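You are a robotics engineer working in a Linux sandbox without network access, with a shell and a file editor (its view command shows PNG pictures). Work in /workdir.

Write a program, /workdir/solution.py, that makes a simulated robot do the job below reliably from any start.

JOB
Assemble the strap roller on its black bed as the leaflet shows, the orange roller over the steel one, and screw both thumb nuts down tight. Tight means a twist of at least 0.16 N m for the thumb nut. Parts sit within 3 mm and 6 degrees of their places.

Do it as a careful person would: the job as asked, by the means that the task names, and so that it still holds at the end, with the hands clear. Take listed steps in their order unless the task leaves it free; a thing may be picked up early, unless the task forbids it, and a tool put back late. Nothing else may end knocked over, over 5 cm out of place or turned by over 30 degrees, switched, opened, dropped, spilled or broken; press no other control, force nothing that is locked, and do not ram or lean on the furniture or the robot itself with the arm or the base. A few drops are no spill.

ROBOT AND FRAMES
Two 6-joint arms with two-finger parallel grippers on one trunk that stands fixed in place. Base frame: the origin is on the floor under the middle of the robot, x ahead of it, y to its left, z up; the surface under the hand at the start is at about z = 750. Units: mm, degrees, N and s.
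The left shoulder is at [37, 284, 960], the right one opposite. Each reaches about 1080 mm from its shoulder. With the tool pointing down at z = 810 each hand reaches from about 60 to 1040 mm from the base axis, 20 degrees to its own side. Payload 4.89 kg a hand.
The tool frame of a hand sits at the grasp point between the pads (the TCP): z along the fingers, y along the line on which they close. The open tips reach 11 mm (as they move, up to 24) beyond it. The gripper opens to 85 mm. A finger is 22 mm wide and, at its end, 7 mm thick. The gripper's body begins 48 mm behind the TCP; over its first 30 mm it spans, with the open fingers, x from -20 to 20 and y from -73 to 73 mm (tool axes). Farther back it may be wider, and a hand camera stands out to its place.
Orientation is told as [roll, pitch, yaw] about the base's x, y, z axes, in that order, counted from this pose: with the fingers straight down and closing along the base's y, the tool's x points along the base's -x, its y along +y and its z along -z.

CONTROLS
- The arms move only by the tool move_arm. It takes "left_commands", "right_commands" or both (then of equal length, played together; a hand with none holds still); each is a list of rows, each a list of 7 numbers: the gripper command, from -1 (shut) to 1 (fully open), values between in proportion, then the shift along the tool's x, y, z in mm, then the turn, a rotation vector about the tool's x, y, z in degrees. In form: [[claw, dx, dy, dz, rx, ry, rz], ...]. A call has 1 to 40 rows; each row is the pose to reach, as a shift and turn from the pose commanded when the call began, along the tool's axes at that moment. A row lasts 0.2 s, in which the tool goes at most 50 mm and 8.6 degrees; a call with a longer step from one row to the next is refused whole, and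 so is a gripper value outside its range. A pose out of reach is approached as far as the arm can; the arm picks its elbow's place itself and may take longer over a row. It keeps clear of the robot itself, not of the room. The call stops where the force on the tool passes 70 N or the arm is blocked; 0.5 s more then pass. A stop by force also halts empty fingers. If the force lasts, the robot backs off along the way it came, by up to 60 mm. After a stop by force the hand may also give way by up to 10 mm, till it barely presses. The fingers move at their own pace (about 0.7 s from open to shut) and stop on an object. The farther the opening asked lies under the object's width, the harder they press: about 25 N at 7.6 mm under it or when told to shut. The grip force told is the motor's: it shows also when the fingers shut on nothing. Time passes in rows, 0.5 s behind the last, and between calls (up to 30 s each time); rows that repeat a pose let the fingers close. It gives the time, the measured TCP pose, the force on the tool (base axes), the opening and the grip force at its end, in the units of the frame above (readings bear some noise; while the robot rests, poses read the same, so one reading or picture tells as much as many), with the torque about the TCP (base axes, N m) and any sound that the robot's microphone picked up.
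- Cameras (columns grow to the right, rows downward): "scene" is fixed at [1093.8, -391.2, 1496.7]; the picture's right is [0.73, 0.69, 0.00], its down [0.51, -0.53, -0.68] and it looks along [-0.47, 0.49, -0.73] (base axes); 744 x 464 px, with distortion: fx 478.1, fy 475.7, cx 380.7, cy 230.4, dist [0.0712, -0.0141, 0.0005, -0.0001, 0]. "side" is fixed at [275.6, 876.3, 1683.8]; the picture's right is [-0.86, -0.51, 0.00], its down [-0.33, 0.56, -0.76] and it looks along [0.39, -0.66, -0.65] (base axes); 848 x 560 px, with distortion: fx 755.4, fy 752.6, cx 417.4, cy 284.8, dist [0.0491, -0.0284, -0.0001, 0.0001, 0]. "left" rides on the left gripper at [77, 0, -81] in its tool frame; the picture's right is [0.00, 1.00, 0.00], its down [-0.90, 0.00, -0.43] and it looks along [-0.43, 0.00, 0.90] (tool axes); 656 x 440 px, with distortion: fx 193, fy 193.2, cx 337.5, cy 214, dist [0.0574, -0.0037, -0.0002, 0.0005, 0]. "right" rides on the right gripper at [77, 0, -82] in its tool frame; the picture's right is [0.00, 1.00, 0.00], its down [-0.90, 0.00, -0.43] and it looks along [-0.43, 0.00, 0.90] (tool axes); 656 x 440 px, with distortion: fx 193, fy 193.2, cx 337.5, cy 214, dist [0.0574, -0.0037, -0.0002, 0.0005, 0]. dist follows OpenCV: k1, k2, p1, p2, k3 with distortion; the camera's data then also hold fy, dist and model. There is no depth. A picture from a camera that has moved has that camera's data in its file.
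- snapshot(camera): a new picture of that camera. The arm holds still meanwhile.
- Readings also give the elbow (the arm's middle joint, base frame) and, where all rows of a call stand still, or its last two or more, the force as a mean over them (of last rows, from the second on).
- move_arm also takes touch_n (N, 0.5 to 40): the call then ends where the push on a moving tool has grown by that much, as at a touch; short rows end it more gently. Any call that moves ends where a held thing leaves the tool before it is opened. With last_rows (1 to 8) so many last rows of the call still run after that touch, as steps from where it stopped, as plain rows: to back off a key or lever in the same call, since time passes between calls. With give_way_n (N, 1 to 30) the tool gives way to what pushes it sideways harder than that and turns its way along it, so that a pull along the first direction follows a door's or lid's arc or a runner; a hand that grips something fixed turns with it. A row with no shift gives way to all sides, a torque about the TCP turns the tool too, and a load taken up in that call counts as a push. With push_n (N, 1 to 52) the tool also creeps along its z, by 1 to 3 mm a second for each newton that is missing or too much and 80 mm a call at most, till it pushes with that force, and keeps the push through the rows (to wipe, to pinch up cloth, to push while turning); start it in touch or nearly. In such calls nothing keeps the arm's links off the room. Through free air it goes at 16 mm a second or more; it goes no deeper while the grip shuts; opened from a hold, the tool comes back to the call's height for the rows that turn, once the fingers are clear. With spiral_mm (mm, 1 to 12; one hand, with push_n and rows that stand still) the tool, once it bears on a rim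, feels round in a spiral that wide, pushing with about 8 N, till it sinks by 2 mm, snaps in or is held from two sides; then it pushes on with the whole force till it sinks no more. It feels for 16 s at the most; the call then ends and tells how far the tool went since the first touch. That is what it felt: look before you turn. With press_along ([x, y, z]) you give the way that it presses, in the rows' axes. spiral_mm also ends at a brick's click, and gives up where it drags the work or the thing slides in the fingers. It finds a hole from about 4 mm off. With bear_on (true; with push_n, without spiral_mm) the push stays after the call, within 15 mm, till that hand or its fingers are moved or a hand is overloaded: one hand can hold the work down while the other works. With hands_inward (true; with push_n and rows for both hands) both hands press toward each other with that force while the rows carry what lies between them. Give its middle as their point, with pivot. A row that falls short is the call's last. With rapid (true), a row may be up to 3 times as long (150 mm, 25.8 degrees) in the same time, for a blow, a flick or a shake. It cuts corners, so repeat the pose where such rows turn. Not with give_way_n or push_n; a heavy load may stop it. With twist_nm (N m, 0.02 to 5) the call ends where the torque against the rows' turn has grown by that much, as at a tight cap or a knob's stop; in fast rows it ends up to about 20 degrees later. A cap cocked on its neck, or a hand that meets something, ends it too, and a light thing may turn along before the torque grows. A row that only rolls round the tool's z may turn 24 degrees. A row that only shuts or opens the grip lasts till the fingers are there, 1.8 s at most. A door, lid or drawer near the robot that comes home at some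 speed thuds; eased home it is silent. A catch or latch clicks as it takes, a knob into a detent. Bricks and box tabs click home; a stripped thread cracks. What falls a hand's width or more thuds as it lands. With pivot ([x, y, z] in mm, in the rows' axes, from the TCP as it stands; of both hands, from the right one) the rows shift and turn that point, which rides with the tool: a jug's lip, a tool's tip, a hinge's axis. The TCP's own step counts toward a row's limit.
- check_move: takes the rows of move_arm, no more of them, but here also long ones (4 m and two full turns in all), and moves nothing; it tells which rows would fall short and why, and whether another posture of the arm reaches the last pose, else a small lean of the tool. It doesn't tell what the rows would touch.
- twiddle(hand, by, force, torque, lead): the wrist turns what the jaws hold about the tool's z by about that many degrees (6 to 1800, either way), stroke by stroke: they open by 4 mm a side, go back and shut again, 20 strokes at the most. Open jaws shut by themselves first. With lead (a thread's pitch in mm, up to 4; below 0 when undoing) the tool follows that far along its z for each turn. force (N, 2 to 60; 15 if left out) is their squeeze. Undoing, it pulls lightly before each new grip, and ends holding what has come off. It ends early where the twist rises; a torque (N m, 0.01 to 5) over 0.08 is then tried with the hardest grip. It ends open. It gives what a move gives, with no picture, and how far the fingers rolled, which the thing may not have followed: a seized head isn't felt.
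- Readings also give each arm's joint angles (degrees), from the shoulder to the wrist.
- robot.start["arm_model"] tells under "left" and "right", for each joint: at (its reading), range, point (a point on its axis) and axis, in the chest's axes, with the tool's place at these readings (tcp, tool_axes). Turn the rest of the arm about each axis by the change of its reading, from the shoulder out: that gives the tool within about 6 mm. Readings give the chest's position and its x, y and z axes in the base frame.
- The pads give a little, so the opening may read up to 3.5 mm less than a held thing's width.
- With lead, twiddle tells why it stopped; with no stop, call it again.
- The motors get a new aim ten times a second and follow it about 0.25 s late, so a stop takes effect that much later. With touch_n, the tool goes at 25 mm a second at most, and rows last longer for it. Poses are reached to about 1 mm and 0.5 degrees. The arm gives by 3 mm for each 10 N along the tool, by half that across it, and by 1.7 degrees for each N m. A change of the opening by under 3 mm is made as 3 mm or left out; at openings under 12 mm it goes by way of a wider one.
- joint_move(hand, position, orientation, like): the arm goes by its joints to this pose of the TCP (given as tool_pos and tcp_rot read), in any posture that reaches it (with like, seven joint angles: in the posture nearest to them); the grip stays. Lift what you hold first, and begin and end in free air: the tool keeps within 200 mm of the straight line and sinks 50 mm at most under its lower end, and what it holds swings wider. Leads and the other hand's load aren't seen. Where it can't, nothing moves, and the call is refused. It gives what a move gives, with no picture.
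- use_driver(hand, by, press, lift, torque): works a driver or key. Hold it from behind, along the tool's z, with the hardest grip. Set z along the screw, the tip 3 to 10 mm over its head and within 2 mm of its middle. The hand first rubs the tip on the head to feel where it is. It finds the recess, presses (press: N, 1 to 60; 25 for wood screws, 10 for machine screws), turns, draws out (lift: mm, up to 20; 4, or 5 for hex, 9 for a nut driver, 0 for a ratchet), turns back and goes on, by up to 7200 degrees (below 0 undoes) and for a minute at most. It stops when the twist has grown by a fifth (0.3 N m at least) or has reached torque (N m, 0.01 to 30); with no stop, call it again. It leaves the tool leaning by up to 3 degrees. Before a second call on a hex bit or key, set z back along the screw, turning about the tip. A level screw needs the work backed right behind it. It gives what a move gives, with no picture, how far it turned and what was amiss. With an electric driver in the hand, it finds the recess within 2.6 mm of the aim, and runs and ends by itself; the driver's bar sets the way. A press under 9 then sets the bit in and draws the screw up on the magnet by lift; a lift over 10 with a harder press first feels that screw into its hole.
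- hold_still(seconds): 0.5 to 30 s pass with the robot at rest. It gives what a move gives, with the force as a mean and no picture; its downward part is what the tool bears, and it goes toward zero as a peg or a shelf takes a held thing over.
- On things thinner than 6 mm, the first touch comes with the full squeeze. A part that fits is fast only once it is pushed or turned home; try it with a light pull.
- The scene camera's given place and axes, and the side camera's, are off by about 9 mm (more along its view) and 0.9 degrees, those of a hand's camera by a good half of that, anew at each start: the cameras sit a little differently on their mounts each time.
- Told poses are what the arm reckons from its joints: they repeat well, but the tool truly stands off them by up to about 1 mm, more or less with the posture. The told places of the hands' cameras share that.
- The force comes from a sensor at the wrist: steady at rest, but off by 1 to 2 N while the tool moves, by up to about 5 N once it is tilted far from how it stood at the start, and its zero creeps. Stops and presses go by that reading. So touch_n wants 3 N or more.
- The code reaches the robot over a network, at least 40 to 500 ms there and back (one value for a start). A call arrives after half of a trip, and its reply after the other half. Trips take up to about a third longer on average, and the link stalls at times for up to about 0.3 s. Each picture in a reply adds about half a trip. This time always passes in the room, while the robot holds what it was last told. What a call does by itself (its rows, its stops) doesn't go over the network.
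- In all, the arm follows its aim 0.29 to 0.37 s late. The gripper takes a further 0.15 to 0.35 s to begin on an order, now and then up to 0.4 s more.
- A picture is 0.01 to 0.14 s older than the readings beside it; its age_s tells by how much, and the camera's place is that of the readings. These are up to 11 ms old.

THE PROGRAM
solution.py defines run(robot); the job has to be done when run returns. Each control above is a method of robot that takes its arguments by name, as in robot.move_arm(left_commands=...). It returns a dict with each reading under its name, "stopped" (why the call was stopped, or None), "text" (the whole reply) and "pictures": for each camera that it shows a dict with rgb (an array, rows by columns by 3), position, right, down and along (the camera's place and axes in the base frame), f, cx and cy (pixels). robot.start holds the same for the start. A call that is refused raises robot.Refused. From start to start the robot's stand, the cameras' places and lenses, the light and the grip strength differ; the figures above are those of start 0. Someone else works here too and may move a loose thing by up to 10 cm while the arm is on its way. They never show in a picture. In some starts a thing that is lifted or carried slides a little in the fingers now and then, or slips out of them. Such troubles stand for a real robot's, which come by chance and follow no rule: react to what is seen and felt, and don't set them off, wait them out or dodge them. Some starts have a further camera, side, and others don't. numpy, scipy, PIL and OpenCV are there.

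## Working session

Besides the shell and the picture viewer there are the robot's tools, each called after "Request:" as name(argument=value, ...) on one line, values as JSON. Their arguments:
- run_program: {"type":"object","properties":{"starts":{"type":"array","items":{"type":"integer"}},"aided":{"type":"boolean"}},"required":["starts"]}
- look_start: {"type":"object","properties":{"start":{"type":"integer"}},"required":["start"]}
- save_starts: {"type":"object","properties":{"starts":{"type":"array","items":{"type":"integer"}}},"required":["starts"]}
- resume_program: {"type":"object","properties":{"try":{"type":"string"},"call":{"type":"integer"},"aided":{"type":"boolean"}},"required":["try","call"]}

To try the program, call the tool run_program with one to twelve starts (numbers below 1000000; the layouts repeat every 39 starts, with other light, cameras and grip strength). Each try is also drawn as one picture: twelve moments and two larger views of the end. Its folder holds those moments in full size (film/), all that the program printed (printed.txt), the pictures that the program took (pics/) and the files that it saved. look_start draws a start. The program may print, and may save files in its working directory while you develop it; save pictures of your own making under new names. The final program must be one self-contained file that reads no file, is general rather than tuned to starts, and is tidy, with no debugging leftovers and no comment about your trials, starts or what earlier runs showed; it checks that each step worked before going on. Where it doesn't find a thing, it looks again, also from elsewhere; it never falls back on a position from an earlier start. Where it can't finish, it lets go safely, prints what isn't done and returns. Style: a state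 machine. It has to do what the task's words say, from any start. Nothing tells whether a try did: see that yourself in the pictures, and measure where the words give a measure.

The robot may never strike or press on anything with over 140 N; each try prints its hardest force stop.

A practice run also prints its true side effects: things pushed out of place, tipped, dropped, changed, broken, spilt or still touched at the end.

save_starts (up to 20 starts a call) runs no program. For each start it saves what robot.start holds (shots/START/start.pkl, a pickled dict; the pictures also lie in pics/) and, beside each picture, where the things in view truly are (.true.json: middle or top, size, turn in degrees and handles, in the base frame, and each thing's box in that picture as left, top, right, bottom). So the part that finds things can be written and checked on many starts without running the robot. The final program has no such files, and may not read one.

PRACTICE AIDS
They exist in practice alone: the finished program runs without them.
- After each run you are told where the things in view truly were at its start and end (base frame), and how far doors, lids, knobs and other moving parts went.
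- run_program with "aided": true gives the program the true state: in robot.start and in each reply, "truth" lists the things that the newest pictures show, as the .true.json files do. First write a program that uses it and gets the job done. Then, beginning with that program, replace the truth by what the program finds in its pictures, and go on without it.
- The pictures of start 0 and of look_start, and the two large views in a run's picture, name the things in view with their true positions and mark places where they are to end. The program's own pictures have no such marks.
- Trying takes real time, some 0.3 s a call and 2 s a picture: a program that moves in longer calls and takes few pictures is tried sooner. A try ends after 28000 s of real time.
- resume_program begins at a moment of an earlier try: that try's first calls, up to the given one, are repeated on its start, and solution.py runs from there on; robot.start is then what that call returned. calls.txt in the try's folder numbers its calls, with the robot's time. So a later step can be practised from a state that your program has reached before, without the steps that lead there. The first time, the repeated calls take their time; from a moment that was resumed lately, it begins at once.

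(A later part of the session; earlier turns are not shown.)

```bash
cd /workdir; cat src/p7_job.py dev/trace.py dev/lib.py dev/t2.py dev/t7.py
```

```text
# ---------------------------------------------------------------- the job

TOUCH = 5.0          # N


class Job:
    """The state machine. Each state is a method that returns the next."""

    def __init__(self, robot):
        self.robot, self.room = robot, Room(robot)
        self.step = self.part = self.transfer = None
        self.troubles = Counter()

    def run(self):
        state = self.survey
        while state:
            state = state()

    @property
    def hand(self):
        return self.transfer.hand

    @property
    def seat(self):
        return self.room.bed.pose @ self.step.seat

    @property
    def entry(self):
        """How far above its target the part first meets something."""
        return self.step.entry if self.transfer.to_seat else 0.0

    @property
    def height(self):
        return self.part.place()[2, 3] - self.transfer.target[2, 3]

    def lift_for(self, part):
        """How far a part has to rise to come free: a part in or near its seat must leave its guides."""
        offset = part.place()[:3, 3] - self.seat[:3, 3]
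        return max(LIFT, self.step.entry + 8 - offset[2]) if np.linalg.norm(offset[:2]) < 15 else LIFT

    def plan(self, part):
        room = self.room
        return plan_transfer(part, self.step, self.seat, room.hands, room.board.pose, room.obstacles(part), self.lift_for(part))

    def slack_at(self, tool):
        """The widest opening beyond the part's width that leaves the hand as much room as it can have."""
        gaps = {slack: min(6.0, clearance(self.hand, tool, self.transfer.width, 0, self.room.obstacles(self.part), slack))
                for slack in (SLACK, 10.0, 16.0)}
        return max(slack for slack, gap in gaps.items() if gap >= gaps[SLACK] - 0.5)

    def survey(self):
        self.room.find_bed()
        self.room.find_parts(self.room.calibrate())
        return self.choose

    def choose(self):
        parts = self.room.parts
        self.step = next((step for step in STEPS if all(part.step is not step for part in parts)), None)
        if self.step is None:
            return self.finish
        loose = [part for part in parts if part.kind is self.step.kind and part.step is None]
        for self.part in loose:
            if self.part.pose is None:
                return self.search
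        for self.part in sorted(loose, key=lambda part: np.linalg.norm(part.pose[:3, 3] - self.seat[:3, 3])):
            self.transfer = self.plan(self.part)
            if self.transfer:
                return self.approach
        raise Trouble("no grip is free")

    def search(self):
        self.room.search(self.part)
        return self.choose

    def approach(self):
        """Goes to the start of the way in, and makes sure from there that the part lies where it is thought to."""
        room, hand, part, transfer = self.room, self.hand, self.part, self.transfer
        tool = transfer.source @ transfer.grip
        room.travel(hand, way_out(hand, tool)[-1], transfer.width + self.slack_at(tool))
        if not room.confirm(part, room.look(hand)) or mismatch(part.kind, part.pose, transfer.source) > 5:
            return self.choose
        part.pose = transfer.source = nearest_alike(part.kind, part.pose, transfer.source[:3, :3])
        return self.grasp

    def grasp(self):
        hand, part, transfer = self.hand, self.part, self.transfer
        tool = transfer.source @ transfer.grip
        halfway, start = way_out(hand, tool)
        hand.follow([start], 8.0)
        if hand.follow([halfway, tool], 4.0, touch_n=TOUCH):
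            raise Trouble("the fingers met something on their way in")
        hand.set_fingers(0.0)
        if not -3.5 < hand.opening - transfer.width < 2:
            raise Trouble("the fingers did not close on the part")
        lift = self.lift_for(part)
        part.pose, part.holder, hand.held = inverse(hand.tool) @ part.pose, hand, part
        part.pose[1, 3] = inverse(transfer.grip)[1, 3]
        hand.follow([raised(hand.aimed, lift)], 8.0)
        return self.carry

    def carry(self):
        hand, transfer = self.hand, self.transfer
        self.room.travel(hand, hand.within_reach(raised(transfer.target @ transfer.grip, self.entry + 18)))
        return self.align

    def align(self):
        """Measures the part and its target in one picture, and holds the part right above the target."""
        hand, part = self.hand, self.part
        self.room.measure_held(self.room.look(hand))
        if mismatch(part.kind, inverse(self.transfer.grip), part.pose) > 4:
            self.transfer = self.plan(part)
            if self.transfer is None:
                raise Trouble("the part cannot be set down as it sits in the fingers")
            return self.carry
        self.transfer.grip = inverse(part.pose)
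        hand.settle(raised(self.transfer.target @ self.transfer.grip, self.entry + 5))
        return self.lower

    def lower(self):
        """Lowers the part by touch, slowly where it enters its guides and where it lands."""
        hand, bottom = self.hand, self.entry if self.part.kind is NUT else 0.0
        for height, step in ((self.entry - 6, 1.5), (15.0, 5.0), (-3.0, 1.5)):
            drop = self.height - max(height, bottom - 5)
            if drop > 1 and hand.follow([raised(hand.aimed, -drop)], step, touch_n=TOUCH):
                break
        if self.height > bottom + 1.5:
            return self.feel
        return self.screw if self.part.kind is NUT and self.transfer.to_seat else self.release

    def feel(self):
        hand = self.hand
        hand.play([hand.aimed] * 2, push_n=10.0, spiral_mm=2.5, press_along=(-hand.tool[2, :3]).tolist())
        if self.height > self.entry - 1.5:
            raise Trouble("the part does not go in")
        return self.lower

    def screw(self):
        hand = self.hand
        hand.read(self.robot.twiddle(hand=hand.name, by=720, force=15, lead=1.25))
        return None

    def release(self):
        hand, part = self.hand, self.part
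        opening = self.transfer.width + min(10.0, self.slack_at(hand.tool))
        part.pose, part.holder, hand.held = part.place(), None, None
        hand.set_fingers(opening)
        hand.follow(way_out(hand, hand.aimed), 12.0)
        return self.check

    def check(self):
        """Looks at the part that was let go; it counts as mounted only where it is seen in its seat."""
        room, part, to_seat = self.room, self.part, self.transfer.to_seat
        if room.confirm(part, room.look(self.hand), ANY_WAY / 3 if to_seat else ON_A_SURFACE):
            if to_seat and mismatch(part.kind, part.pose, self.seat) < 3:
                part.step = self.step
        return self.choose

    def finish(self):
        for hand in self.room.hands:
            self.room.park(hand)


def run(robot):
    Job(robot).run()


# ---- development tracing
import pickle, time, traceback
np.set_printoptions(precision=2, suppress=True, linewidth=200)
NAMES={CHEEK:'cheek',STEEL:'steel',RUBBER:'rubber',PAD:'pad',BRIDGE:'bridge',NUT:'nut',GUIDE:'guide',BED:'bed',BOARD:'board'}
def p6(m): return np.r_[m[:3,3],np.degrees(rotvec(m[:3,:3]))]
def t6(t): return np.r_[t[:3],np.degrees(t[3:])]
class Spy:
    def __init__(s,robot): s.r=robot; s.start=robot.start; s.Refused=robot.Refused; s.n=0; s.pics=0; s.clock=0
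    def __getattr__(s,name):
        f=getattr(s.r,name)
        def g(**kw):
            s.n+=1; r=f(**kw); s.clock=r.get('clock',s.clock)
            if name=='snapshot': s.pics+=1; print(f"    #{s.n} pic {s.pics} {kw['camera']}"); return r
            h=kw.get('hand') or ('left' if 'left_commands' in kw else 'right')
            o={k:(np.round(v,2).tolist() if not isinstance(v,(str,bool)) else v) for k,v in kw.items() if not k.endswith('commands') and k!='hand'}
            print(f"    #{s.n} t={r['clock']} {name[:4]} {h[0]} n={len(kw.get(h+'_commands',[]))} {o or ''} p={r[h+'_tool_pos']} r={r[h+'_tcp_rot']} F={r[h+'_wrist_force']} T={r[h+'_ft_torque']} o={r[h+'_opening']}", r['stopped'] or '')
            extra=[l for l in r['text'].split('\n') if not l.startswith(('left_','right_','clock','chest'))]
            if name!='move_arm' or 'spiral_mm' in kw or 'sound' in r['text'] or 'heard' in r['text']: print('      TEXT',' | '.join(extra)[:700])
            return r
        return g
def wrap(cls,name,after):
    f=getattr(cls,name)
    def g(self,*a,**k):
        t=time.process_time(); r=f(self,*a,**k); after(self,a,r,time.process_time()-t); return r
    g.__name__=name; setattr(cls,name,g)
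_best=best_pose
def best_pose(thing,places,views,scene,spread):
    r=_best(thing,places,views,scene,spread)
    if r[1] is not None: print(f"      best {NAMES[thing.kind]} of {len(places)} ev={r[0]:.2f}",p6(r[1]),'' if thing.pose is None else f"d={t6(difference(r[1],thing.pose))}")
    else: print(f"      best {NAMES[thing.kind]} of {len(places)} none")
    return r
_plan=plan_transfer
def plan_transfer(part,step,*a,**k):
    t=time.process_time(); r=_plan(part,step,*a,**k)
    if r: print(f"  PLAN {step.name} {r.hand.name} w{r.width} cost {r.cost:.1f} lean {lean_of(r.source@r.grip,-1):.0f} {lean_of(r.target@r.grip,-1):.0f} seat={r.to_seat} target",p6(r.target),f"{time.process_time()-t:.1f}s")
    else: print('  PLAN none',step.name)
    return r
wrap(Room,'register',lambda s,a,r,t:print('      fix',t6(r.fix)))
def _cal(s,a,r,t):
    print(f'  CAL {t:.1f}s bed',p6(s.bed.pose),'board',p6(s.board.pose),[t6(h.mount_error) for h in s.hands])
    for p in s.parts:
        if p.pose is not None: print('     ',NAMES[p.kind],p6(p.pose))
wrap(Room,'calibrate',_cal); wrap(Room,'find_parts',_cal)
wrap(Hand,'settle',lambda s,a,r,t:print('      settled err',t6(difference(s.tool,a[0]))))
STATES=[n for n in 'survey choose search approach grasp carry align lower feel screw release check finish tighten recover give_up start_thread run_down inspect'.split() if hasattr(Job,n)]
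def freeze(job):
    rm=job.room; ix=lambda l,x: None if x is None else l.index(x); tr=job.transfer
    return dict(n=job.robot.n,hands=[{k:v for k,v in vars(h).items() if k not in('robot','held','reply')} for h in rm.hands],
        things=[dict(vars(t),kind=None,holder=ix(rm.hands,t.holder),step=ix(STEPS,t.step)) for t in rm.things],step=ix(STEPS,job.step),part=ix(rm.things,job.part),
        transfer=tr and dict(vars(tr),hand=ix(rm.hands,tr.hand)))
import copy
FROZEN=[]
def state(name):
    f=getattr(Job,name)
    def g(self,*a):
        print(f"== {name} [{self.step.name if self.step else ''}] #{self.robot.n} t={self.robot.clock}")
        FROZEN.append((name,copy.deepcopy(freeze(self)))); pickle.dump(FROZEN,open('states.pkl','wb'))
        try: r=f(self,*a)
        except Trouble as e: print('  TROUBLE',repr(e)); raise
        if name in('lower','feel','screw') and self.part.holder: print('      height',round(self.height,2),'off',t6(difference(self.part.place(),self.transfer.target)))
        if name=='check' and self.part.pose is not None and self.transfer.to_seat: print('      CHECK',self.step.name,'off',t6(difference(nearest_alike(self.part.kind,self.part.pose,self.seat[:3,:3]),self.seat)),'seated',self.part.step is not None)
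        return r
    g.__name__=name; setattr(Job,name,g)
for _n in STATES: state(_n)
def thaw(robot,fz):
    job=Job.__new__(Job); real=robot.start
    robot.start=pickle.load(open('/workdir/shots/0/start.pkl','rb')); Job.__init__(job,robot); robot.start=real; rm=job.room; robot.n=fz['n']
    for h,d in zip(rm.hands,fz['hands']): vars(h).update(d)
    for t,d in zip(rm.things,fz['things']):
        vars(t).update(d,kind=t.kind,holder=None if d['holder'] is None else rm.hands[d['holder']],step=None if d['step'] is None else STEPS[d['step']])
        if t.holder: t.holder.held=t
    job.step=None if fz['step'] is None else STEPS[fz['step']]; job.part=None if fz['part'] is None else rm.things[fz['part']]
    if fz['transfer']: job.transfer=Transfer(**dict(fz['transfer'],hand=rm.hands[fz['transfer']['hand']]))
    return job
def run(robot):
    try: Job(Spy(robot)).run()
    except Exception: print(traceback.format_exc())
import glob,pickle,json,time,sys
for f in sorted(glob.glob('/workdir/src/p[0-9]*.py')): exec(compile(open(f).read(),f,'exec'))
from PIL import Image
class FakeRobot:
    def __init__(s,start): s.start=start
def overlay(view,scene,crop=None,scale=3):
    im=cv2.resize(np.clip(view.image,0,255).astype(np.uint8),None,fx=scale,fy=scale,interpolation=cv2.INTER_CUBIC)
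    for t in scene:
        if t.pose is None or t.holder not in (None,view.hand): continue
        idx,_=view.showing(t,scene)
        if len(idx)==0: continue
        for u in view.project(apply(t.place(view.tool),t.kind.shape.points[idx]))[0]:
            cv2.circle(im,(int(((u[0]+.5)*scale-.5)*16),int(((u[1]+.5)*scale-.5)*16)),14,(255,0,255),-1,cv2.LINE_AA,4)
    if crop: im=im[crop[1]*scale:crop[3]*scale,crop[0]*scale:crop[2]*scale]
    return np.ascontiguousarray(im[::-1,::-1])
def save(ims,name,cols=2):
    ims=list(ims)
    while len(ims)%cols: ims.append(ims[0]*0)
    Image.fromarray(np.vstack([np.hstack(ims[i:i+cols]) for i in range(0,len(ims),cols)])).save('/workdir/v/'+name+'.png')
LAYOUT=[(CHEEK,45,150,37,0),(CHEEK,45,-132,37,-90),(STEEL,57,-235,19,0),(RUBBER,-3,-235,19,0),(PAD,-37,150,14,0),(PAD,-37,-127,14,0),(BRIDGE,-55,-245,14,0),(NUT,57,-330,8.5,15),(NUT,57,-390,8.5,15),(GUIDE,-30,-380,23.5,90)]
BEDS=[(760,155),(860,105),(760,55),(810,155),(810,105),(860,5),(810,55),(760,105)]
def bed_of(s):
    for f in glob.glob(f'/workdir/shots/{s%39}/pics/*.true.json'):
        for t in json.load(open(f))['things']:
            if t['name']=='rubber roller': return (t['centre'][0]+3,t['centre'][1]+235)
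def true_scene(b):
    B=pose([b[0],b[1],774]); return [Thing(BED,B),Thing(BOARD,B)]+[Thing(k,B@pose([x,y,z],about(Z,a))) for k,x,y,z,a in LAYOUT]
NAMES={CHEEK:'cheek',STEEL:'steel',RUBBER:'rubber',PAD:'pad',BRIDGE:'bridge',NUT:'nut',GUIDE:'guide',BED:'bed',BOARD:'board'}
def load_run(run,start=None):
    """job states and pictures of a dev run"""
    d=glob.glob(f'/workdir/runs/{run:03d}_*')[0]
    return d,pickle.load(open(d+'/states.pkl','rb'))
def pic_of(d,n):
    f=sorted(glob.glob(f'{d}/pics/{n:03d}_*.png'))[0]; p=json.load(open(f[:-4]+'.json')); p['rgb']=np.array(Image.open(f).convert('RGB')); return f.split('_')[-1][:-4],p
exec(open('/workdir/dev/trace.py').read())
class Quiet:
    def __init__(s): s.start=None; s.n=0; s.Refused=Exception
def pics_of(d):
    return [f for f in sorted(glob.glob(d+'/pics/*.png')) if not f.split('/')[-1].startswith('000_')]
def pic(d,k):
    f=pics_of(d)[k-1]; p=json.load(open(f[:-4]+'.json')); p['rgb']=np.array(Image.open(f).convert('RGB')); return f.split('_')[-1][:-4],p
def job_at(run,n,name=None):
    d,F=load_run(run); fz=[z for nm,z in F if z['n']<=n and name in(None,nm)][-1]
    return d,thaw(Quiet(),copy.deepcopy(fz))
def view_at(job,d,k,opening=None):
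    nm,p=pic(d,k); h=job.room.hands[nm=='right']
    if opening is not None: h.opening=opening
    v=View(h,p); v.fix=h.fix.copy(); return v
exec(open('/workdir/dev/lib.py').read())
R=FakeRobot(pickle.load(open('/workdir/shots/18/start.pkl','rb'))); H=[Hand(R,n) for n in('left','right')]
for b in (BEDS if len(sys.argv)<2 else [BEDS[int(a)] for a in sys.argv[1:]]):
    S=true_scene(b); B=S[0].pose; print('==',b)
    for step,part in zip(STEPS,S[2:]):
        seat=B@step.seat
        for n in range(4):
            t0=time.time(); obs=bodies([t for t in S if t is not part])
            tr=plan_transfer(part,step,seat,H,B,obs)
            if tr is None: print(step.name,'NONE'); part.pose=seat; break
            h=tr.hand; a,c=tr.source@tr.grip,tr.target@tr.grip; ent=step.entry+8 if tr.to_seat else LIFT
            t1=time.time()
            h.aim=raised(a,LIFT); part.holder=h; h.held=part; part.pose=inverse(tr.grip)
            way=plan_route(h,h.within_reach(raised(c,ent+12)),tr.width,obs)
            part.holder=h.held=None; part.pose=tr.target
            print(f"{step.name:19s}{h.name:6s}w{tr.width:.0f} cost {tr.cost:4.1f} lean {lean_of(a,-1):3.0f} {lean_of(c,-1):3.0f} roll {h.reach(a)[1]:4.0f} {h.reach(c)[1]:4.0f} spare {h.reach(raised(a,LIFT))[0]:3.0f} {h.reach(raised(c,ent))[0]:3.0f} gap {clearance(h,a,tr.width,LIFT,obs):4.1f} {clearance(h,c,tr.width,ent,obs):4.1f} tip",np.round(apply(tr.grip,Z*tip_length(tr.width))),'' if tr.to_seat else np.round(tr.target[:3,3]-B[:3,3]),f"top {max(w[2,3] for w in way)-way[-1][2,3]:.0f} t {t1-t0:.1f} {time.time()-t1:.1f}")
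            if tr.to_seat: break
exec(open('/workdir/dev/lib.py').read())
R=FakeRobot(pickle.load(open('/workdir/shots/18/start.pkl','rb'))); H={n:Hand(R,n) for n in('left','right')}
shots=pickle.load(open('/workdir/runs/005_start18/shots.pkl','rb')); P,T,mount,fix=pickle.load(open('/workdir/dev/meas.pkl','rb'))
for n in H: H[n].mount_error=mount[n]
d=glob.glob('/workdir/runs/007*')[0]
PP=[(s[0],s[2]) for s in shots]+[pic(d,k) for k in range(2,15)]
def mk(g):
    V=[]
    for n,p in PP:
        V.append(View(H[n],dict(p,rgb=255*(p['rgb']/255.)**g)))
    return V
def probe(build):
    sh=Shape(2.0); build(sh); sh.blocks=BED.shape.blocks; return Kind(sh.done(),'black')
BED.shape.blocks=BED.shape.blocks[:1]
s2=Shape(); s2.blocks=BED.shape.blocks
for sd in(1,-1): s2.fill_round(4,(24,144),12,61*sd,4)
BED.shape.body=Boxes(s2.blocks)
probes={'top':probe(lambda s:s.rim(rounded((-48,48),(-82,82),7),24,1)),'bottom':probe(lambda s:s.rim(rounded((-48,48),(-82,82),7),0,-1)),
 'corner':probe(lambda s:s.posts(rounded((-48,48),(-82,82),7),2,22)),
 'studlow':probe(lambda s:[s.posts(circle(4,12,61*k),30,118) for k in(1,-1)]),'studup':probe(lambda s:[s.posts(circle(4,12,61*k),124,141) for k in(1,-1)]),
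 'tip4':probe(lambda s:[s.rim(circle(4,12,61*k,24),143,1) for k in(1,-1)]),'tip3':probe(lambda s:[s.rim(circle(3,12,61*k,24),144,1) for k in(1,-1)])}
for g in (1.0,2.2):
    V=mk(g); S=true_scene((760,55))
    fit(V,S,{},calibrate=True); print('gamma',g,[t6(h.mount_error) for h in H.values()],'fix rms',t6(np.std([v.fix for v in V],0)),'mean',t6(np.mean([v.fix for v in V],0)))
    for name,k in list(probes.items())+[(NAMES[t.kind],t) for t in S[1:]]:
        th=k if isinstance(k,Thing) else Thing(k,S[0].pose); rows=[]; sc=S if th is k else S[1:]
        for v in V:
            idx,_=v.showing(th,sc)
            if len(idx)<4: continue
            pts,grad,off,sup,ln=v.match(th,idx,1.0); sh=th.kind.shape
            out=(sh.face[idx]+sh.other_face[idx])@th.pose[:3,:3].T; out=unit(out)
            ray=unit(v.camera[:3,3]-pts); sil=((ray*(sh.face[idx]@th.pose[:3,:3].T)).sum(1)>0)^((ray*(sh.other_face[idx]@th.pose[:3,:3].T)).sum(1)>0)
            gn=np.linalg.norm(grad,axis=1); sg=np.sign((grad*out).sum(1))
            a=v.sample(v.project(pts+grad/gn[:,None]**2*2*sg[:,None])[0][None])[0].mean(1); b=v.sample(v.project(pts-grad/gn[:,None]**2*2*sg[:,None])[0][None])[0].mean(1)
            rows.append(np.c_[off*sg,gn,(b-a)/(a+b+20),sup/(sup+.15)*ln,sil])
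        r=np.vstack(rows); txt=f'{name:8s}'
        for m in (r[:,4]>0,r[:,4]==0):
            if m.sum()<30: continue
            q=r[m]; A=np.c_[q[:,1],q[:,2]]*np.sqrt(q[:,3:4]); c=np.linalg.lstsq(A,q[:,0]*np.sqrt(q[:,3]),rcond=None)[0]
            txt+=f' | n={m.sum():5d} mean px {np.average(q[:,0],weights=q[:,3]):5.2f} sd {np.sqrt(np.cov(q[:,0],aweights=q[:,3])):.2f} geo mm {c[0]:5.2f} polarity px {c[1]:5.2f} (pol {np.average(q[:,2],weights=q[:,3]):5.2f})'
        print(txt)
```

View /workdir/start0/pics/000_scene.png

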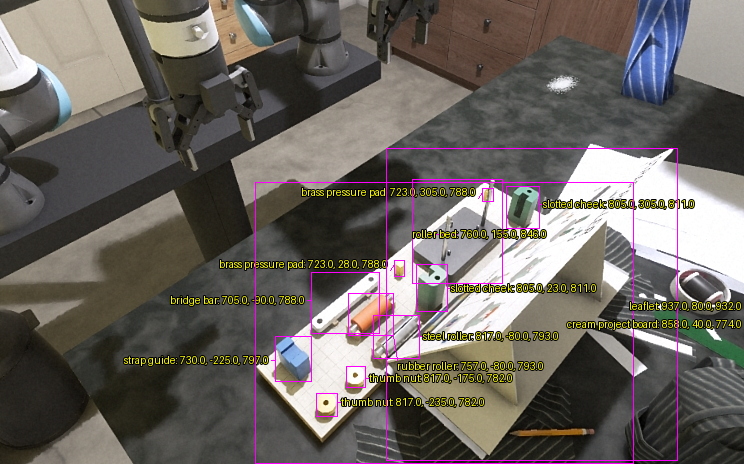

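View /workdir/start0/pics/000_side.png

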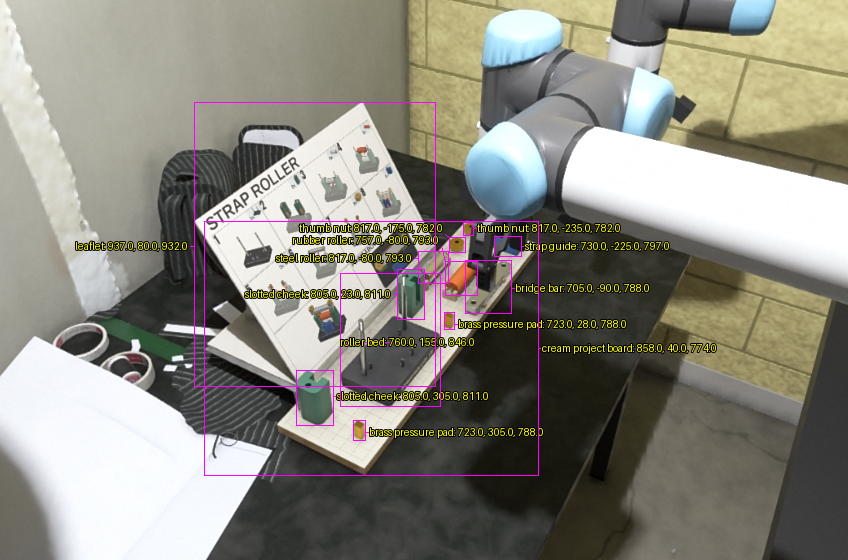

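```bash
cd /workdir; ls runs; sed -n 60,150p runs/007_start18/printed.txt | cut -c1-330
```

```text
003_start0
004_start18
005_start18
006_start2
007_start18
      cheek [805.72 -77.49 811.33   0.01   0.02 -90.  ]
      cheek [805.71 204.36 811.4   -0.12   0.02  -0.14]
      steel [ 818.09 -180.76  792.51   -0.      0.04   -0.28]
      rubber [ 757.95 -180.5   792.5    -0.28    0.04   -0.43]
      pad [723.84 204.68 788.08  -0.08   0.01  -2.87]
      pad [723.63 -72.44 788.26  -0.05  -0.     0.1 ]
      bridge [ 705.67 -190.43  788.22    0.1    -0.12   -0.  ]
      nut [ 817.87 -275.79  782.71    0.      0.01   19.67]
      nut [ 817.81 -335.99  782.7    -0.05    0.02   16.49]
      guide [ 730.49 -325.42  798.09   -0.17    0.     89.99]
== choose [] #32 t=58.4
  PLAN left cheek left w42.0 cost 0.9 lean 0 0 seat=True target [772.62 108.57 835.71  -0.03   0.18   0.05] 0.5s
== approach [left cheek] #32 t=58.4
    #33 t=77.1 move r n=12  p=[430.1, -379.9, 1099.9] r=[0.1, 0.0, 0.0] F=[0.1, 0.2, 0.3] T=[0.0, 0.02, 0.0] o=85.1 
    #34 t=81.0 move l n=16  p=[804.9, 200.8, 894.7] r=[0.2, -0.1, -90.0] F=[-0.2, 0.0, 0.6] T=[-0.01, -0.04, 0.01] o=58.4 
    #35 pic 15 left
      fix [-0.18  0.25 -0.8  -0.09  0.16 -0.11]
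      best cheek of 1 ev=0.66 [805.48 204.47 811.46  -0.09   0.05  -0.31] d=[-0.23  0.1   0.06  0.03  0.03 -0.17]
== grasp [left cheek] #35 t=81.0
    #36 t=82.2 move l n=1  p=[805.6, 200.6, 895.5] r=[0.3, -0.1, -90.0] F=[-0.4, -0.2, 0.5] T=[0.03, -0.06, 0.0] o=58.4 
    #37 t=85.7 move l n=14 {'touch_n': 5.0} p=[806.2, 200.3, 840.6] r=[0.2, -0.1, -90.0] F=[-0.1, -0.7, 0.4] T=[0.08, -0.02, 0.01] o=58.4 
    #38 t=87.4 move l n=2  p=[806.2, 200.3, 840.6] r=[0.3, -0.1, -90.0] F=[0.4, -0.7, 0.3] T=[0.08, 0.01, 0.02] o=41.9 
    #39 t=89.0 move l n=4  p=[805.8, 200.3, 865.8] r=[0.3, -0.2, -90.0] F=[0.3, -1.1, -2.7] T=[0.14, 0.04, -0.02] o=41.9 
== carry [left cheek] #39 t=89.0
    #40 t=93.1 move l n=17  p=[773.5, 104.7, 1002.6] r=[0.0, -0.1, -90.0] F=[0.0, 0.3, -3.0] T=[-0.06, 0.01, 0.0] o=41.9 
== align [left cheek] #40 t=93.1
    #41 pic 16 left
      fix [-0.08  0.88 -0.96 -0.09  0.07  0.06]
      best cheek of 1 ev=0.72 [   5.35   -0.95   28.86 -126.91 -126.81    0.09] d=[ 1.33 -0.95  0.53  0.19  0.36 -0.24]
      best cheek of 3 ev=0.72 [   5.36   -0.95   28.84 -126.91 -126.81    0.08] d=[ 1.35 -0.95  0.51  0.2   0.36 -0.24]
    #42 t=94.6 move l n=2  p=[773.9, 102.4, 990.5] r=[0.5, -0.2, -90.0] F=[-0.1, -0.4, -2.4] T=[0.04, -0.02, 0.01] o=41.9 
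      settled err [ 0.34 -0.2  -0.08  0.2  -0.23  0.06]
== lower [left cheek] #42 t=94.6
    #43 t=96.6 move l n=8 {'touch_n': 5.0} p=[774.0, 102.5, 984.5] r=[0.4, -0.2, -90.0] F=[-0.4, -0.6, -0.9] T=[0.08, -0.02, 0.02] o=41.9 stopped in row 7 (left hand): the force on the tool changed by as much as was asked; the commanded pose now lies on the row's line, as far along as the tool got
      height 118.94 off [  0.51   0.   118.94   0.2   -0.13   0.06]
== feel [left cheek] #43 t=96.6
    #44 t=107.0 move l n=2 {'push_n': 10.0, 'spiral_mm': 2.5, 'press_along': [0.01, -0.01, 1.0]} p=[772.6, 103.8, 904.3] r=[-0.5, -0.4, -89.9] F=[-0.4, -0.5, -2.5] T=[0.05, -0.06, 0.01] o=41.9 
      TEXT left joints allow a turn about the tool's z of: [100.0, -250.0] | the left tool went since the first touch: [-1.2, 1.5, -80.2]
      height 38.74 off [-1.36  1.2  38.74  0.    0.77  0.15]
== lower [left cheek] #44 t=107.0
    #45 t=108.7 move l n=5 {'touch_n': 5.0} p=[772.6, 104.0, 880.9] r=[-0.5, -0.4, -89.9] F=[-0.3, -0.4, -1.9] T=[0.04, -0.04, 0.01] o=41.9 
    #46 t=111.4 move l n=13 {'touch_n': 5.0} p=[772.7, 104.0, 870.3] r=[-0.5, -0.4, -89.9] F=[-0.1, -0.7, -1.8] T=[0.08, -0.01, 0.01] o=41.9 stopped in row 11 (left hand): the force on the tool changed by as much as was asked; the commanded pose now lies on the row's line, as far along as the tool got
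      height 4.74 off [-1.26  1.4   4.74  0.    0.77  0.15]
== feel [left cheek] #46 t=111.4
    #47 t=116.0 move l n=2 {'push_n': 10.0, 'spiral_mm': 2.5, 'press_along': [0.01, 0.01, 1.0]} p=[771.3, 104.2, 870.3] r=[0.0, -0.3, -89.4] F=[0.0, -0.6, -0.7] T=[0.1, -0.06, -0.03] o=41.9 stopped in row 2 (left hand): it sank and bears again, or is held from two sides; the commanded pose is now the measured one
      TEXT left joints allow a turn about the tool's z of: [100.0, -250.0] | the left tool went since the first touch: [-1.5, 0.4, 0.0] | stopped in row 2 (left hand): it sank and bears again, or is held from two sides; the commanded pose is now the measured one
      height 4.74 off [-2.45  1.64  4.74  0.1   0.27  0.66]
== lower [left cheek] #47 t=116.0
    #48 t=117.4 move l n=6 {'touch_n': 5.0} p=[771.4, 104.2, 870.3] r=[0.0, -0.3, -89.4] F=[-0.6, -0.7, -2.2] T=[0.09, -0.07, 0.0] o=41.9 stopped in row 4 (left hand): the force on the tool changed by as much as was asked; the commanded pose now lies on the row's line, as far along as the tool got
      height 4.74 off [-2.35  1.64  4.74  0.1   0.27  0.66]
== feel [left cheek] #48 t=117.4
    #49 t=122.2 move l n=2 {'push_n': 10.0, 'spiral_mm': 2.5, 'press_along': [0.01, 0.0, 1.0]} p=[771.3, 104.5, 870.3] r=[0.0, -0.2, -89.2] F=[1.2, -0.2, -2.1] T=[-0.02, 0.02, -0.01] o=41.9 stopped in row 2 (left hand): it sank and bears again, or is held from two sides; the commanded pose is now the measured one
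      TEXT left joints allow a turn about the tool's z of: [100.0, -250.0] | the left tool went since the first touch: [-0.5, 0.3, 0.0] | stopped in row 2 (left hand): it sank and bears again, or is held from two sides; the commanded pose is now the measured one
      height 4.74 off [-2.47  1.99  4.74  0.2   0.27  0.86]
== lower [left cheek] #49 t=122.2
    #50 t=123.5 move l n=6 {'touch_n': 5.0} p=[771.4, 104.6, 870.3] r=[0.0, -0.2, -89.2] F=[0.1, -0.5, -1.8] T=[0.05, 0.01, 0.0] o=41.9 stopped in row 4 (left hand): the force on the tool changed by as much as was asked; the commanded pose now lies on the row's line, as far along as the tool got
      height 4.74 off [-2.37  2.09  4.74  0.2   0.27  0.86]
== feel [left cheek] #50 t=123.5
    #51 t=127.8 move l n=2 {'push_n': 10.0, 'spiral_mm': 2.5, 'press_along': [0.01, 0.0, 1.0]} p=[771.3, 104.7, 870.3] r=[0.4, -0.1, -89.0] F=[-0.1, -0.5, -2.3] T=[0.04, -0.1, -0.01] o=41.9 stopped in row 2 (left hand): it sank and bears again, or is held from two sides; the commanded pose is now the measured one
      TEXT left joints allow a turn about the tool's z of: [100.0, -250.0] | the left tool went since the first touch: [-0.6, 0.1, 0.0] | stopped in row 2 (left hand): it sank and bears again, or is held from two sides; the commanded pose is now the measured one
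      height 4.75 off [-2.29  2.24  4.75  0.31 -0.13  1.06]
== lower [left cheek] #51 t=127.8
    #52 t=129.1 move l n=6 {'touch_n': 5.0} p=[771.3, 104.8, 870.4] r=[0.3, -0.1, -89.0] F=[-1.0, -0.7, -2.7] T=[0.09, -0.14, 0.0] o=41.9 stopped in row 4 (left hand): the force on the tool changed by as much as was asked; the commanded pose now lies on the row's line, as far along as the tool got
      height 4.85 off [-2.34  2.34  4.85  0.3  -0.03  1.06]
== feel [left cheek] #52 t=129.1
    #53 t=133.4 move l n=2 {'push_n': 10.0, 'spiral_mm': 2.5, 'press_along': [0.0, -0.0, 1.0]} p=[771.1, 104.8, 870.4] r=[0.4, 0.1, -89.1] F=[0.1, -0.9, -1.9] T=[0.09, -0.06, -0.02] o=41.9 stopped in row 2 (left hand): it sank and bears again, or is held from two sides; the commanded pose is now the measured one
      TEXT left joints allow a turn about the tool's z of: [100.0, -250.0] | the left tool went since the first touch: [-0.7, 0.0, -0.1] | stopped in row 2 (left hand): it sank and bears again, or is held from two sides; the commanded pose is now the measured one
      height 4.87 off [-2.48  2.44  4.87  0.51 -0.13  0.96]
== lower [left cheek] #53 t=133.4
    #54 t=134.8 move l n=6 {'touch_n': 5.0} p=[771.2, 104.8, 870.4] r=[0.5, 0.1, -89.1] F=[0.1, -0.6, -2.4] T=[0.07, 0.01, 0.0] o=41.9 stopped in row 4 (left hand): the force on the tool changed by as much as was asked; the commanded pose now lies on the row's line, as far along as the tool got
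      height 4.87 off [-2.33  2.44  4.87  0.51 -0.23  0.96]
== feel [left cheek] #54 t=134.8
    #55 t=139.5 move l n=2 {'push_n': 10.0, 'spiral_mm': 2.5, 'press_along': [-0.0, -0.01, 1.0]} p=[770.8, 104.8, 870.4] r=[0.5, 0.1, -89.2] F=[0.6, -1.6, -1.8] T=[0.19, -0.05, -0.01] o=41.9 stopped in row 2 (left hand): it sank and bears again, or is held from two sides; the commanded pose is now the measured one
      TEXT left joints allow a turn about the tool's z of: [100.0, -250.0] | the left tool went since the first touch: [-0.7, -0.1, 0.0] | stopped in row 2 (left hand): it sank and bears again, or is held from two sides; the commanded pose is now the measured one
      height 4.87 off [-2.72  2.45  4.87  0.51 -0.23  0.86]
== lower [left cheek] #55 t=139.5
    #56 t=140.8 move l n=6 {'touch_n': 5.0} p=[770.9, 104.8, 870.4] r=[0.5, 0.1, -89.1] F=[-0.1, -1.0, -2.7] T=[0.1, 0.0, 0.0] o=41.9 stopped in row 3 (left hand): the force on the tool changed by as much as was asked; the commanded pose now lies on the row's line, as far along as the tool got
      height 4.87 off [-2.63  2.44  4.87  0.51 -0.23  0.96]
== feel [left cheek] #56 t=140.8
    #57 t=158.1 move l n=2 {'push_n': 10.0, 'spiral_mm': 2.5, 'press_along': [-0.0, -0.01, 1.0]} p=[771.2, 105.1, 870.3] r=[1.0, 0.4, -92.0] F=[6.6, 5.0, 6.4] T=[0.06, 0.21, 0.02] o=41.9 
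      TEXT left joints allow a turn about the tool's z of: [90.0, -250.0] | the left tool went since the first touch: [-0.1, 0.2, -0.1]
      height 4.79 off [-1.8   2.92  4.79  0.79 -0.75 -1.94]
== lower [left cheek] #57 t=158.1
    #58 t=159.2 move l n=6 {'touch_n': 5.0} p=[771.1, 105.1, 870.3] r=[1.1, 0.4, -92.1] F=[0.2, -0.2, -1.2] T=[0.11, -0.07, 0.0] o=41.9 stopped in row 3 (left hand): the force on the tool changed by as much as was asked; the commanded pose now lies on the row's line, as far along as the tool got
      height 4.79 off [-1.84  2.92  4.79  0.79 -0.85 -2.04]
== feel [left cheek] #58 t=159.2
    #59 t=176.6 move l n=2 {'push_n': 10.0, 'spiral_mm': 2.5, 'press_along': [-0.01, -0.02, 1.0]} p=[768.1, 106.6, 870.4] r=[1.0, 0.6, -88.9] F=[2.2, 5.0, 2.0] T=[-0.12, 0.13, -0.05] o=41.9 
      TEXT left joints allow a turn about the tool's z of: [100.0, -250.0] | the left tool went since the first touch: [-3.3, 1.5, 0.0]
      height 4.91 off [-5.2   4.5   4.91  1.01 -0.72  1.16]
== lower [left cheek] #59 t=176.6
    #60 t=177.9 move l n=6 {'touch_n': 5.0} p=[768.0, 106.5, 870.3] r=[1.0, 0.8, -89.5] F=[0.8, 3.2, -1.1] T=[-0.02, -0.04, -0.02] o=41.9 stopped in row 4 (left hand): the force on the tool changed by as much as was asked; the commanded pose now lies on the row's line, as far along as the tool got
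```

```bash
cd /workdir; sed -i "s/rounded((-48,48),(-82,82),7),0,-1)/rounded((-48,48),(-82,82),7),1.0,-1)/; s/        r=np.vstack(rows); txt/        if not rows: continue\n        r=np.vstack(rows); txt/" dev/t7.py; time python3 dev/t7.py
```

```text
gamma 1.0 [array([ 0.66, -3.4 , -1.9 , -0.09,  0.47,  0.36]), array([-2.47, -3.03, -8.5 , -0.39,  0.65, -0.03])] fix rms [0.38 0.32 0.26 0.08 0.09 0.05] mean [-0.37  0.14 -0.02  0.02 -0.01  0.  ]
top      | n= 6244 mean px -0.41 sd 0.39 geo mm -0.32 polarity px  0.25 (pol -0.24) | n= 2272 mean px -0.15 sd 0.73 geo mm -0.16 polarity px -2.06 (pol -0.05)
bottom   | n= 2261 mean px -0.30 sd 0.53 geo mm -0.19 polarity px  0.11 (pol -0.19)
corner   | n=  275 mean px -0.65 sd 0.36 geo mm -0.40 polarity px  0.39 (pol -0.31)
studlow  | n= 5674 mean px -0.17 sd 0.57 geo mm -0.05 polarity px  0.80 (pol -0.05)
studup   | n=  687 mean px -0.25 sd 0.62 geo mm -0.11 polarity px  1.05 (pol  0.00)
tip4     | n=  335 mean px -0.15 sd 0.60 geo mm -0.01 polarity px -0.09 (pol  0.18) | n=  364 mean px -0.15 sd 0.96 geo mm -0.03 polarity px  0.62 (pol  0.06)
tip3     | n=  388 mean px  0.08 sd 0.59 geo mm  0.03 polarity px  1.06 (pol  0.04) | n=  358 mean px  0.06 sd 0.63 geo mm  0.04 polarity px  0.04 (pol -0.08)
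board    | n= 3959 mean px -0.02 sd 0.29 geo mm -0.09 polarity px  0.17 (pol  0.32) | n=  596 mean px  0.19 sd 0.23 geo mm  0.03 polarity px  0.35 (pol  0.41)
cheek    | n= 4764 mean px -0.02 sd 0.38 geo mm -0.03 polarity px  0.60 (pol  0.03) | n= 3076 mean px  0.04 sd 0.35 geo mm  0.02 polarity px  0.11 (pol  0.01)
cheek    | n= 5752 mean px -0.03 sd 0.39 geo mm -0.03 polarity px  0.49 (pol  0.03) | n= 4252 mean px  0.02 sd 0.36 geo mm  0.01 polarity px  0.14 (pol -0.09)
steel    | n= 4701 mean px -0.06 sd 0.47 geo mm -0.09 polarity px  0.33 (pol  0.25) | n=  912 mean px  0.03 sd 0.72 geo mm -0.03 polarity px  1.06 (pol  0.06)
rubber   | n= 4525 mean px -0.07 sd 0.42 geo mm -0.03 polarity px  0.24 (pol -0.00) | n= 1069 mean px  0.08 sd 0.84 geo mm  0.03 polarity px  1.21 (pol  0.02)
pad      | n= 1411 mean px -0.23 sd 0.40 geo mm -0.10 polarity px  0.29 (pol -0.15) | n=  838 mean px  0.09 sd 0.59 geo mm  0.05 polarity px  0.30 (pol -0.09)
pad      | n= 1696 mean px -0.23 sd 0.41 geo mm -0.13 polarity px  0.37 (pol -0.14) | n=  997 mean px  0.06 sd 0.54 geo mm  0.01 polarity px -0.33 (pol -0.05)
bridge   | n= 4922 mean px -0.02 sd 0.34 geo mm -0.04 polarity px  0.19 (pol  0.21) | n= 2129 mean px -0.05 sd 0.39 geo mm -0.07 polarity px  0.42 (pol  0.12)
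nut      | n= 2652 mean px -0.06 sd 0.43 geo mm -0.09 polarity px  0.58 (pol  0.12) | n= 1223 mean px  0.06 sd 0.32 geo mm  0.03 polarity px  0.21 (pol -0.02)
nut      | n= 2358 mean px -0.04 sd 0.42 geo mm -0.05 polarity px  0.47 (pol  0.09) | n= 1040 mean px  0.02 sd 0.29 geo mm  0.02 polarity px  0.16 (pol -0.06)
guide    | n= 2325 mean px -0.03 sd 0.39 geo mm -0.01 polarity px  0.45 (pol -0.01) | n=  957 mean px  0.00 sd 0.46 geo mm  0.01 polarity px -0.37 (pol  0.04)
gamma 2.2 [array([ 0.63, -3.37, -1.94, -0.07,  0.48,  0.36]), array([-2.48, -3.01, -8.54, -0.38,  0.65, -0.04])] fix rms [0.37 0.32 0.24 0.09 0.08 0.05] mean [-0.34  0.14 -0.02  0.01  0.02  0.01]
top      | n= 6244 mean px -0.31 sd 0.37 geo mm -0.34 polarity px -0.19 (pol -0.42) | n= 2273 mean px -0.12 sd 0.80 geo mm -0.14 polarity px -1.54 (pol -0.09)
bottom   | n= 2261 mean px -0.15 sd 0.56 geo mm -0.19 polarity px -0.33 (pol -0.34)
corner   | n=  275 mean px -0.41 sd 0.36 geo mm -0.33 polarity px -0.05 (pol -0.53)
studlow  | n= 5672 mean px -0.13 sd 0.51 geo mm -0.03 polarity px  0.23 (pol -0.10)
studup   | n=  685 mean px -0.24 sd 0.52 geo mm -0.09 polarity px  0.30 (pol -0.06)
tip4     | n=  335 mean px -0.27 sd 0.53 geo mm -0.08 polarity px -0.27 (pol  0.25) | n=  363 mean px -0.15 sd 0.97 geo mm -0.05 polarity px  0.06 (pol  0.08)
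tip3     | n=  388 mean px  0.05 sd 0.52 geo mm  0.02 polarity px  0.32 (pol  0.05) | n=  358 mean px  0.06 sd 0.63 geo mm  0.01 polarity px -0.46 (pol -0.08)
board    | n= 3961 mean px -0.16 sd 0.32 geo mm -0.10 polarity px -0.15 (pol  0.48) | n=  597 mean px  0.07 sd 0.22 geo mm  0.01 polarity px  0.10 (pol  0.62)
cheek    | n= 4766 mean px -0.06 sd 0.32 geo mm -0.03 polarity px  0.02 (pol -0.03) | n= 3075 mean px  0.03 sd 0.38 geo mm  0.02 polarity px -0.32 (pol  0.00)
cheek    | n= 5752 mean px -0.05 sd 0.35 geo mm -0.04 polarity px -0.01 (pol -0.03) | n= 4253 mean px  0.06 sd 0.37 geo mm  0.00 polarity px -0.29 (pol -0.14)
steel    | n= 4698 mean px -0.18 sd 0.48 geo mm -0.08 polarity px -0.15 (pol  0.35) | n=  913 mean px -0.02 sd 0.69 geo mm -0.04 polarity px  0.26 (pol  0.09)
rubber   | n= 4522 mean px -0.14 sd 0.47 geo mm -0.07 polarity px -0.22 (pol -0.01) | n= 1070 mean px  0.07 sd 0.81 geo mm  0.03 polarity px  0.41 (pol  0.04)
pad      | n= 1411 mean px -0.10 sd 0.43 geo mm -0.08 polarity px -0.25 (pol -0.24) | n=  836 mean px  0.15 sd 0.65 geo mm  0.04 polarity px -0.25 (pol -0.11)
pad      | n= 1696 mean px -0.13 sd 0.42 geo mm -0.13 polarity px -0.21 (pol -0.22) | n=  997 mean px  0.08 sd 0.63 geo mm -0.01 polarity px -0.53 (pol -0.05)
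bridge   | n= 4927 mean px -0.11 sd 0.36 geo mm -0.03 polarity px -0.19 (pol  0.30) | n= 2184 mean px -0.07 sd 0.38 geo mm -0.05 polarity px -0.07 (pol  0.22)
nut      | n= 2647 mean px -0.11 sd 0.39 geo mm -0.08 polarity px -0.02 (pol  0.16) | n= 1221 mean px  0.07 sd 0.33 geo mm  0.04 polarity px -0.19 (pol -0.02)
nut      | n= 2356 mean px -0.09 sd 0.40 geo mm -0.05 polarity px -0.06 (pol  0.14) | n= 1040 mean px  0.04 sd 0.31 geo mm  0.01 polarity px -0.28 (pol -0.08)
guide    | n= 2326 mean px -0.05 sd 0.39 geo mm -0.02 polarity px -0.07 (pol -0.03) | n=  960 mean px -0.02 sd 0.47 geo mm  0.01 polarity px -0.55 (pol  0.07)
real	0m15.457s
user	0m14.971s
sys	0m0.596s
```

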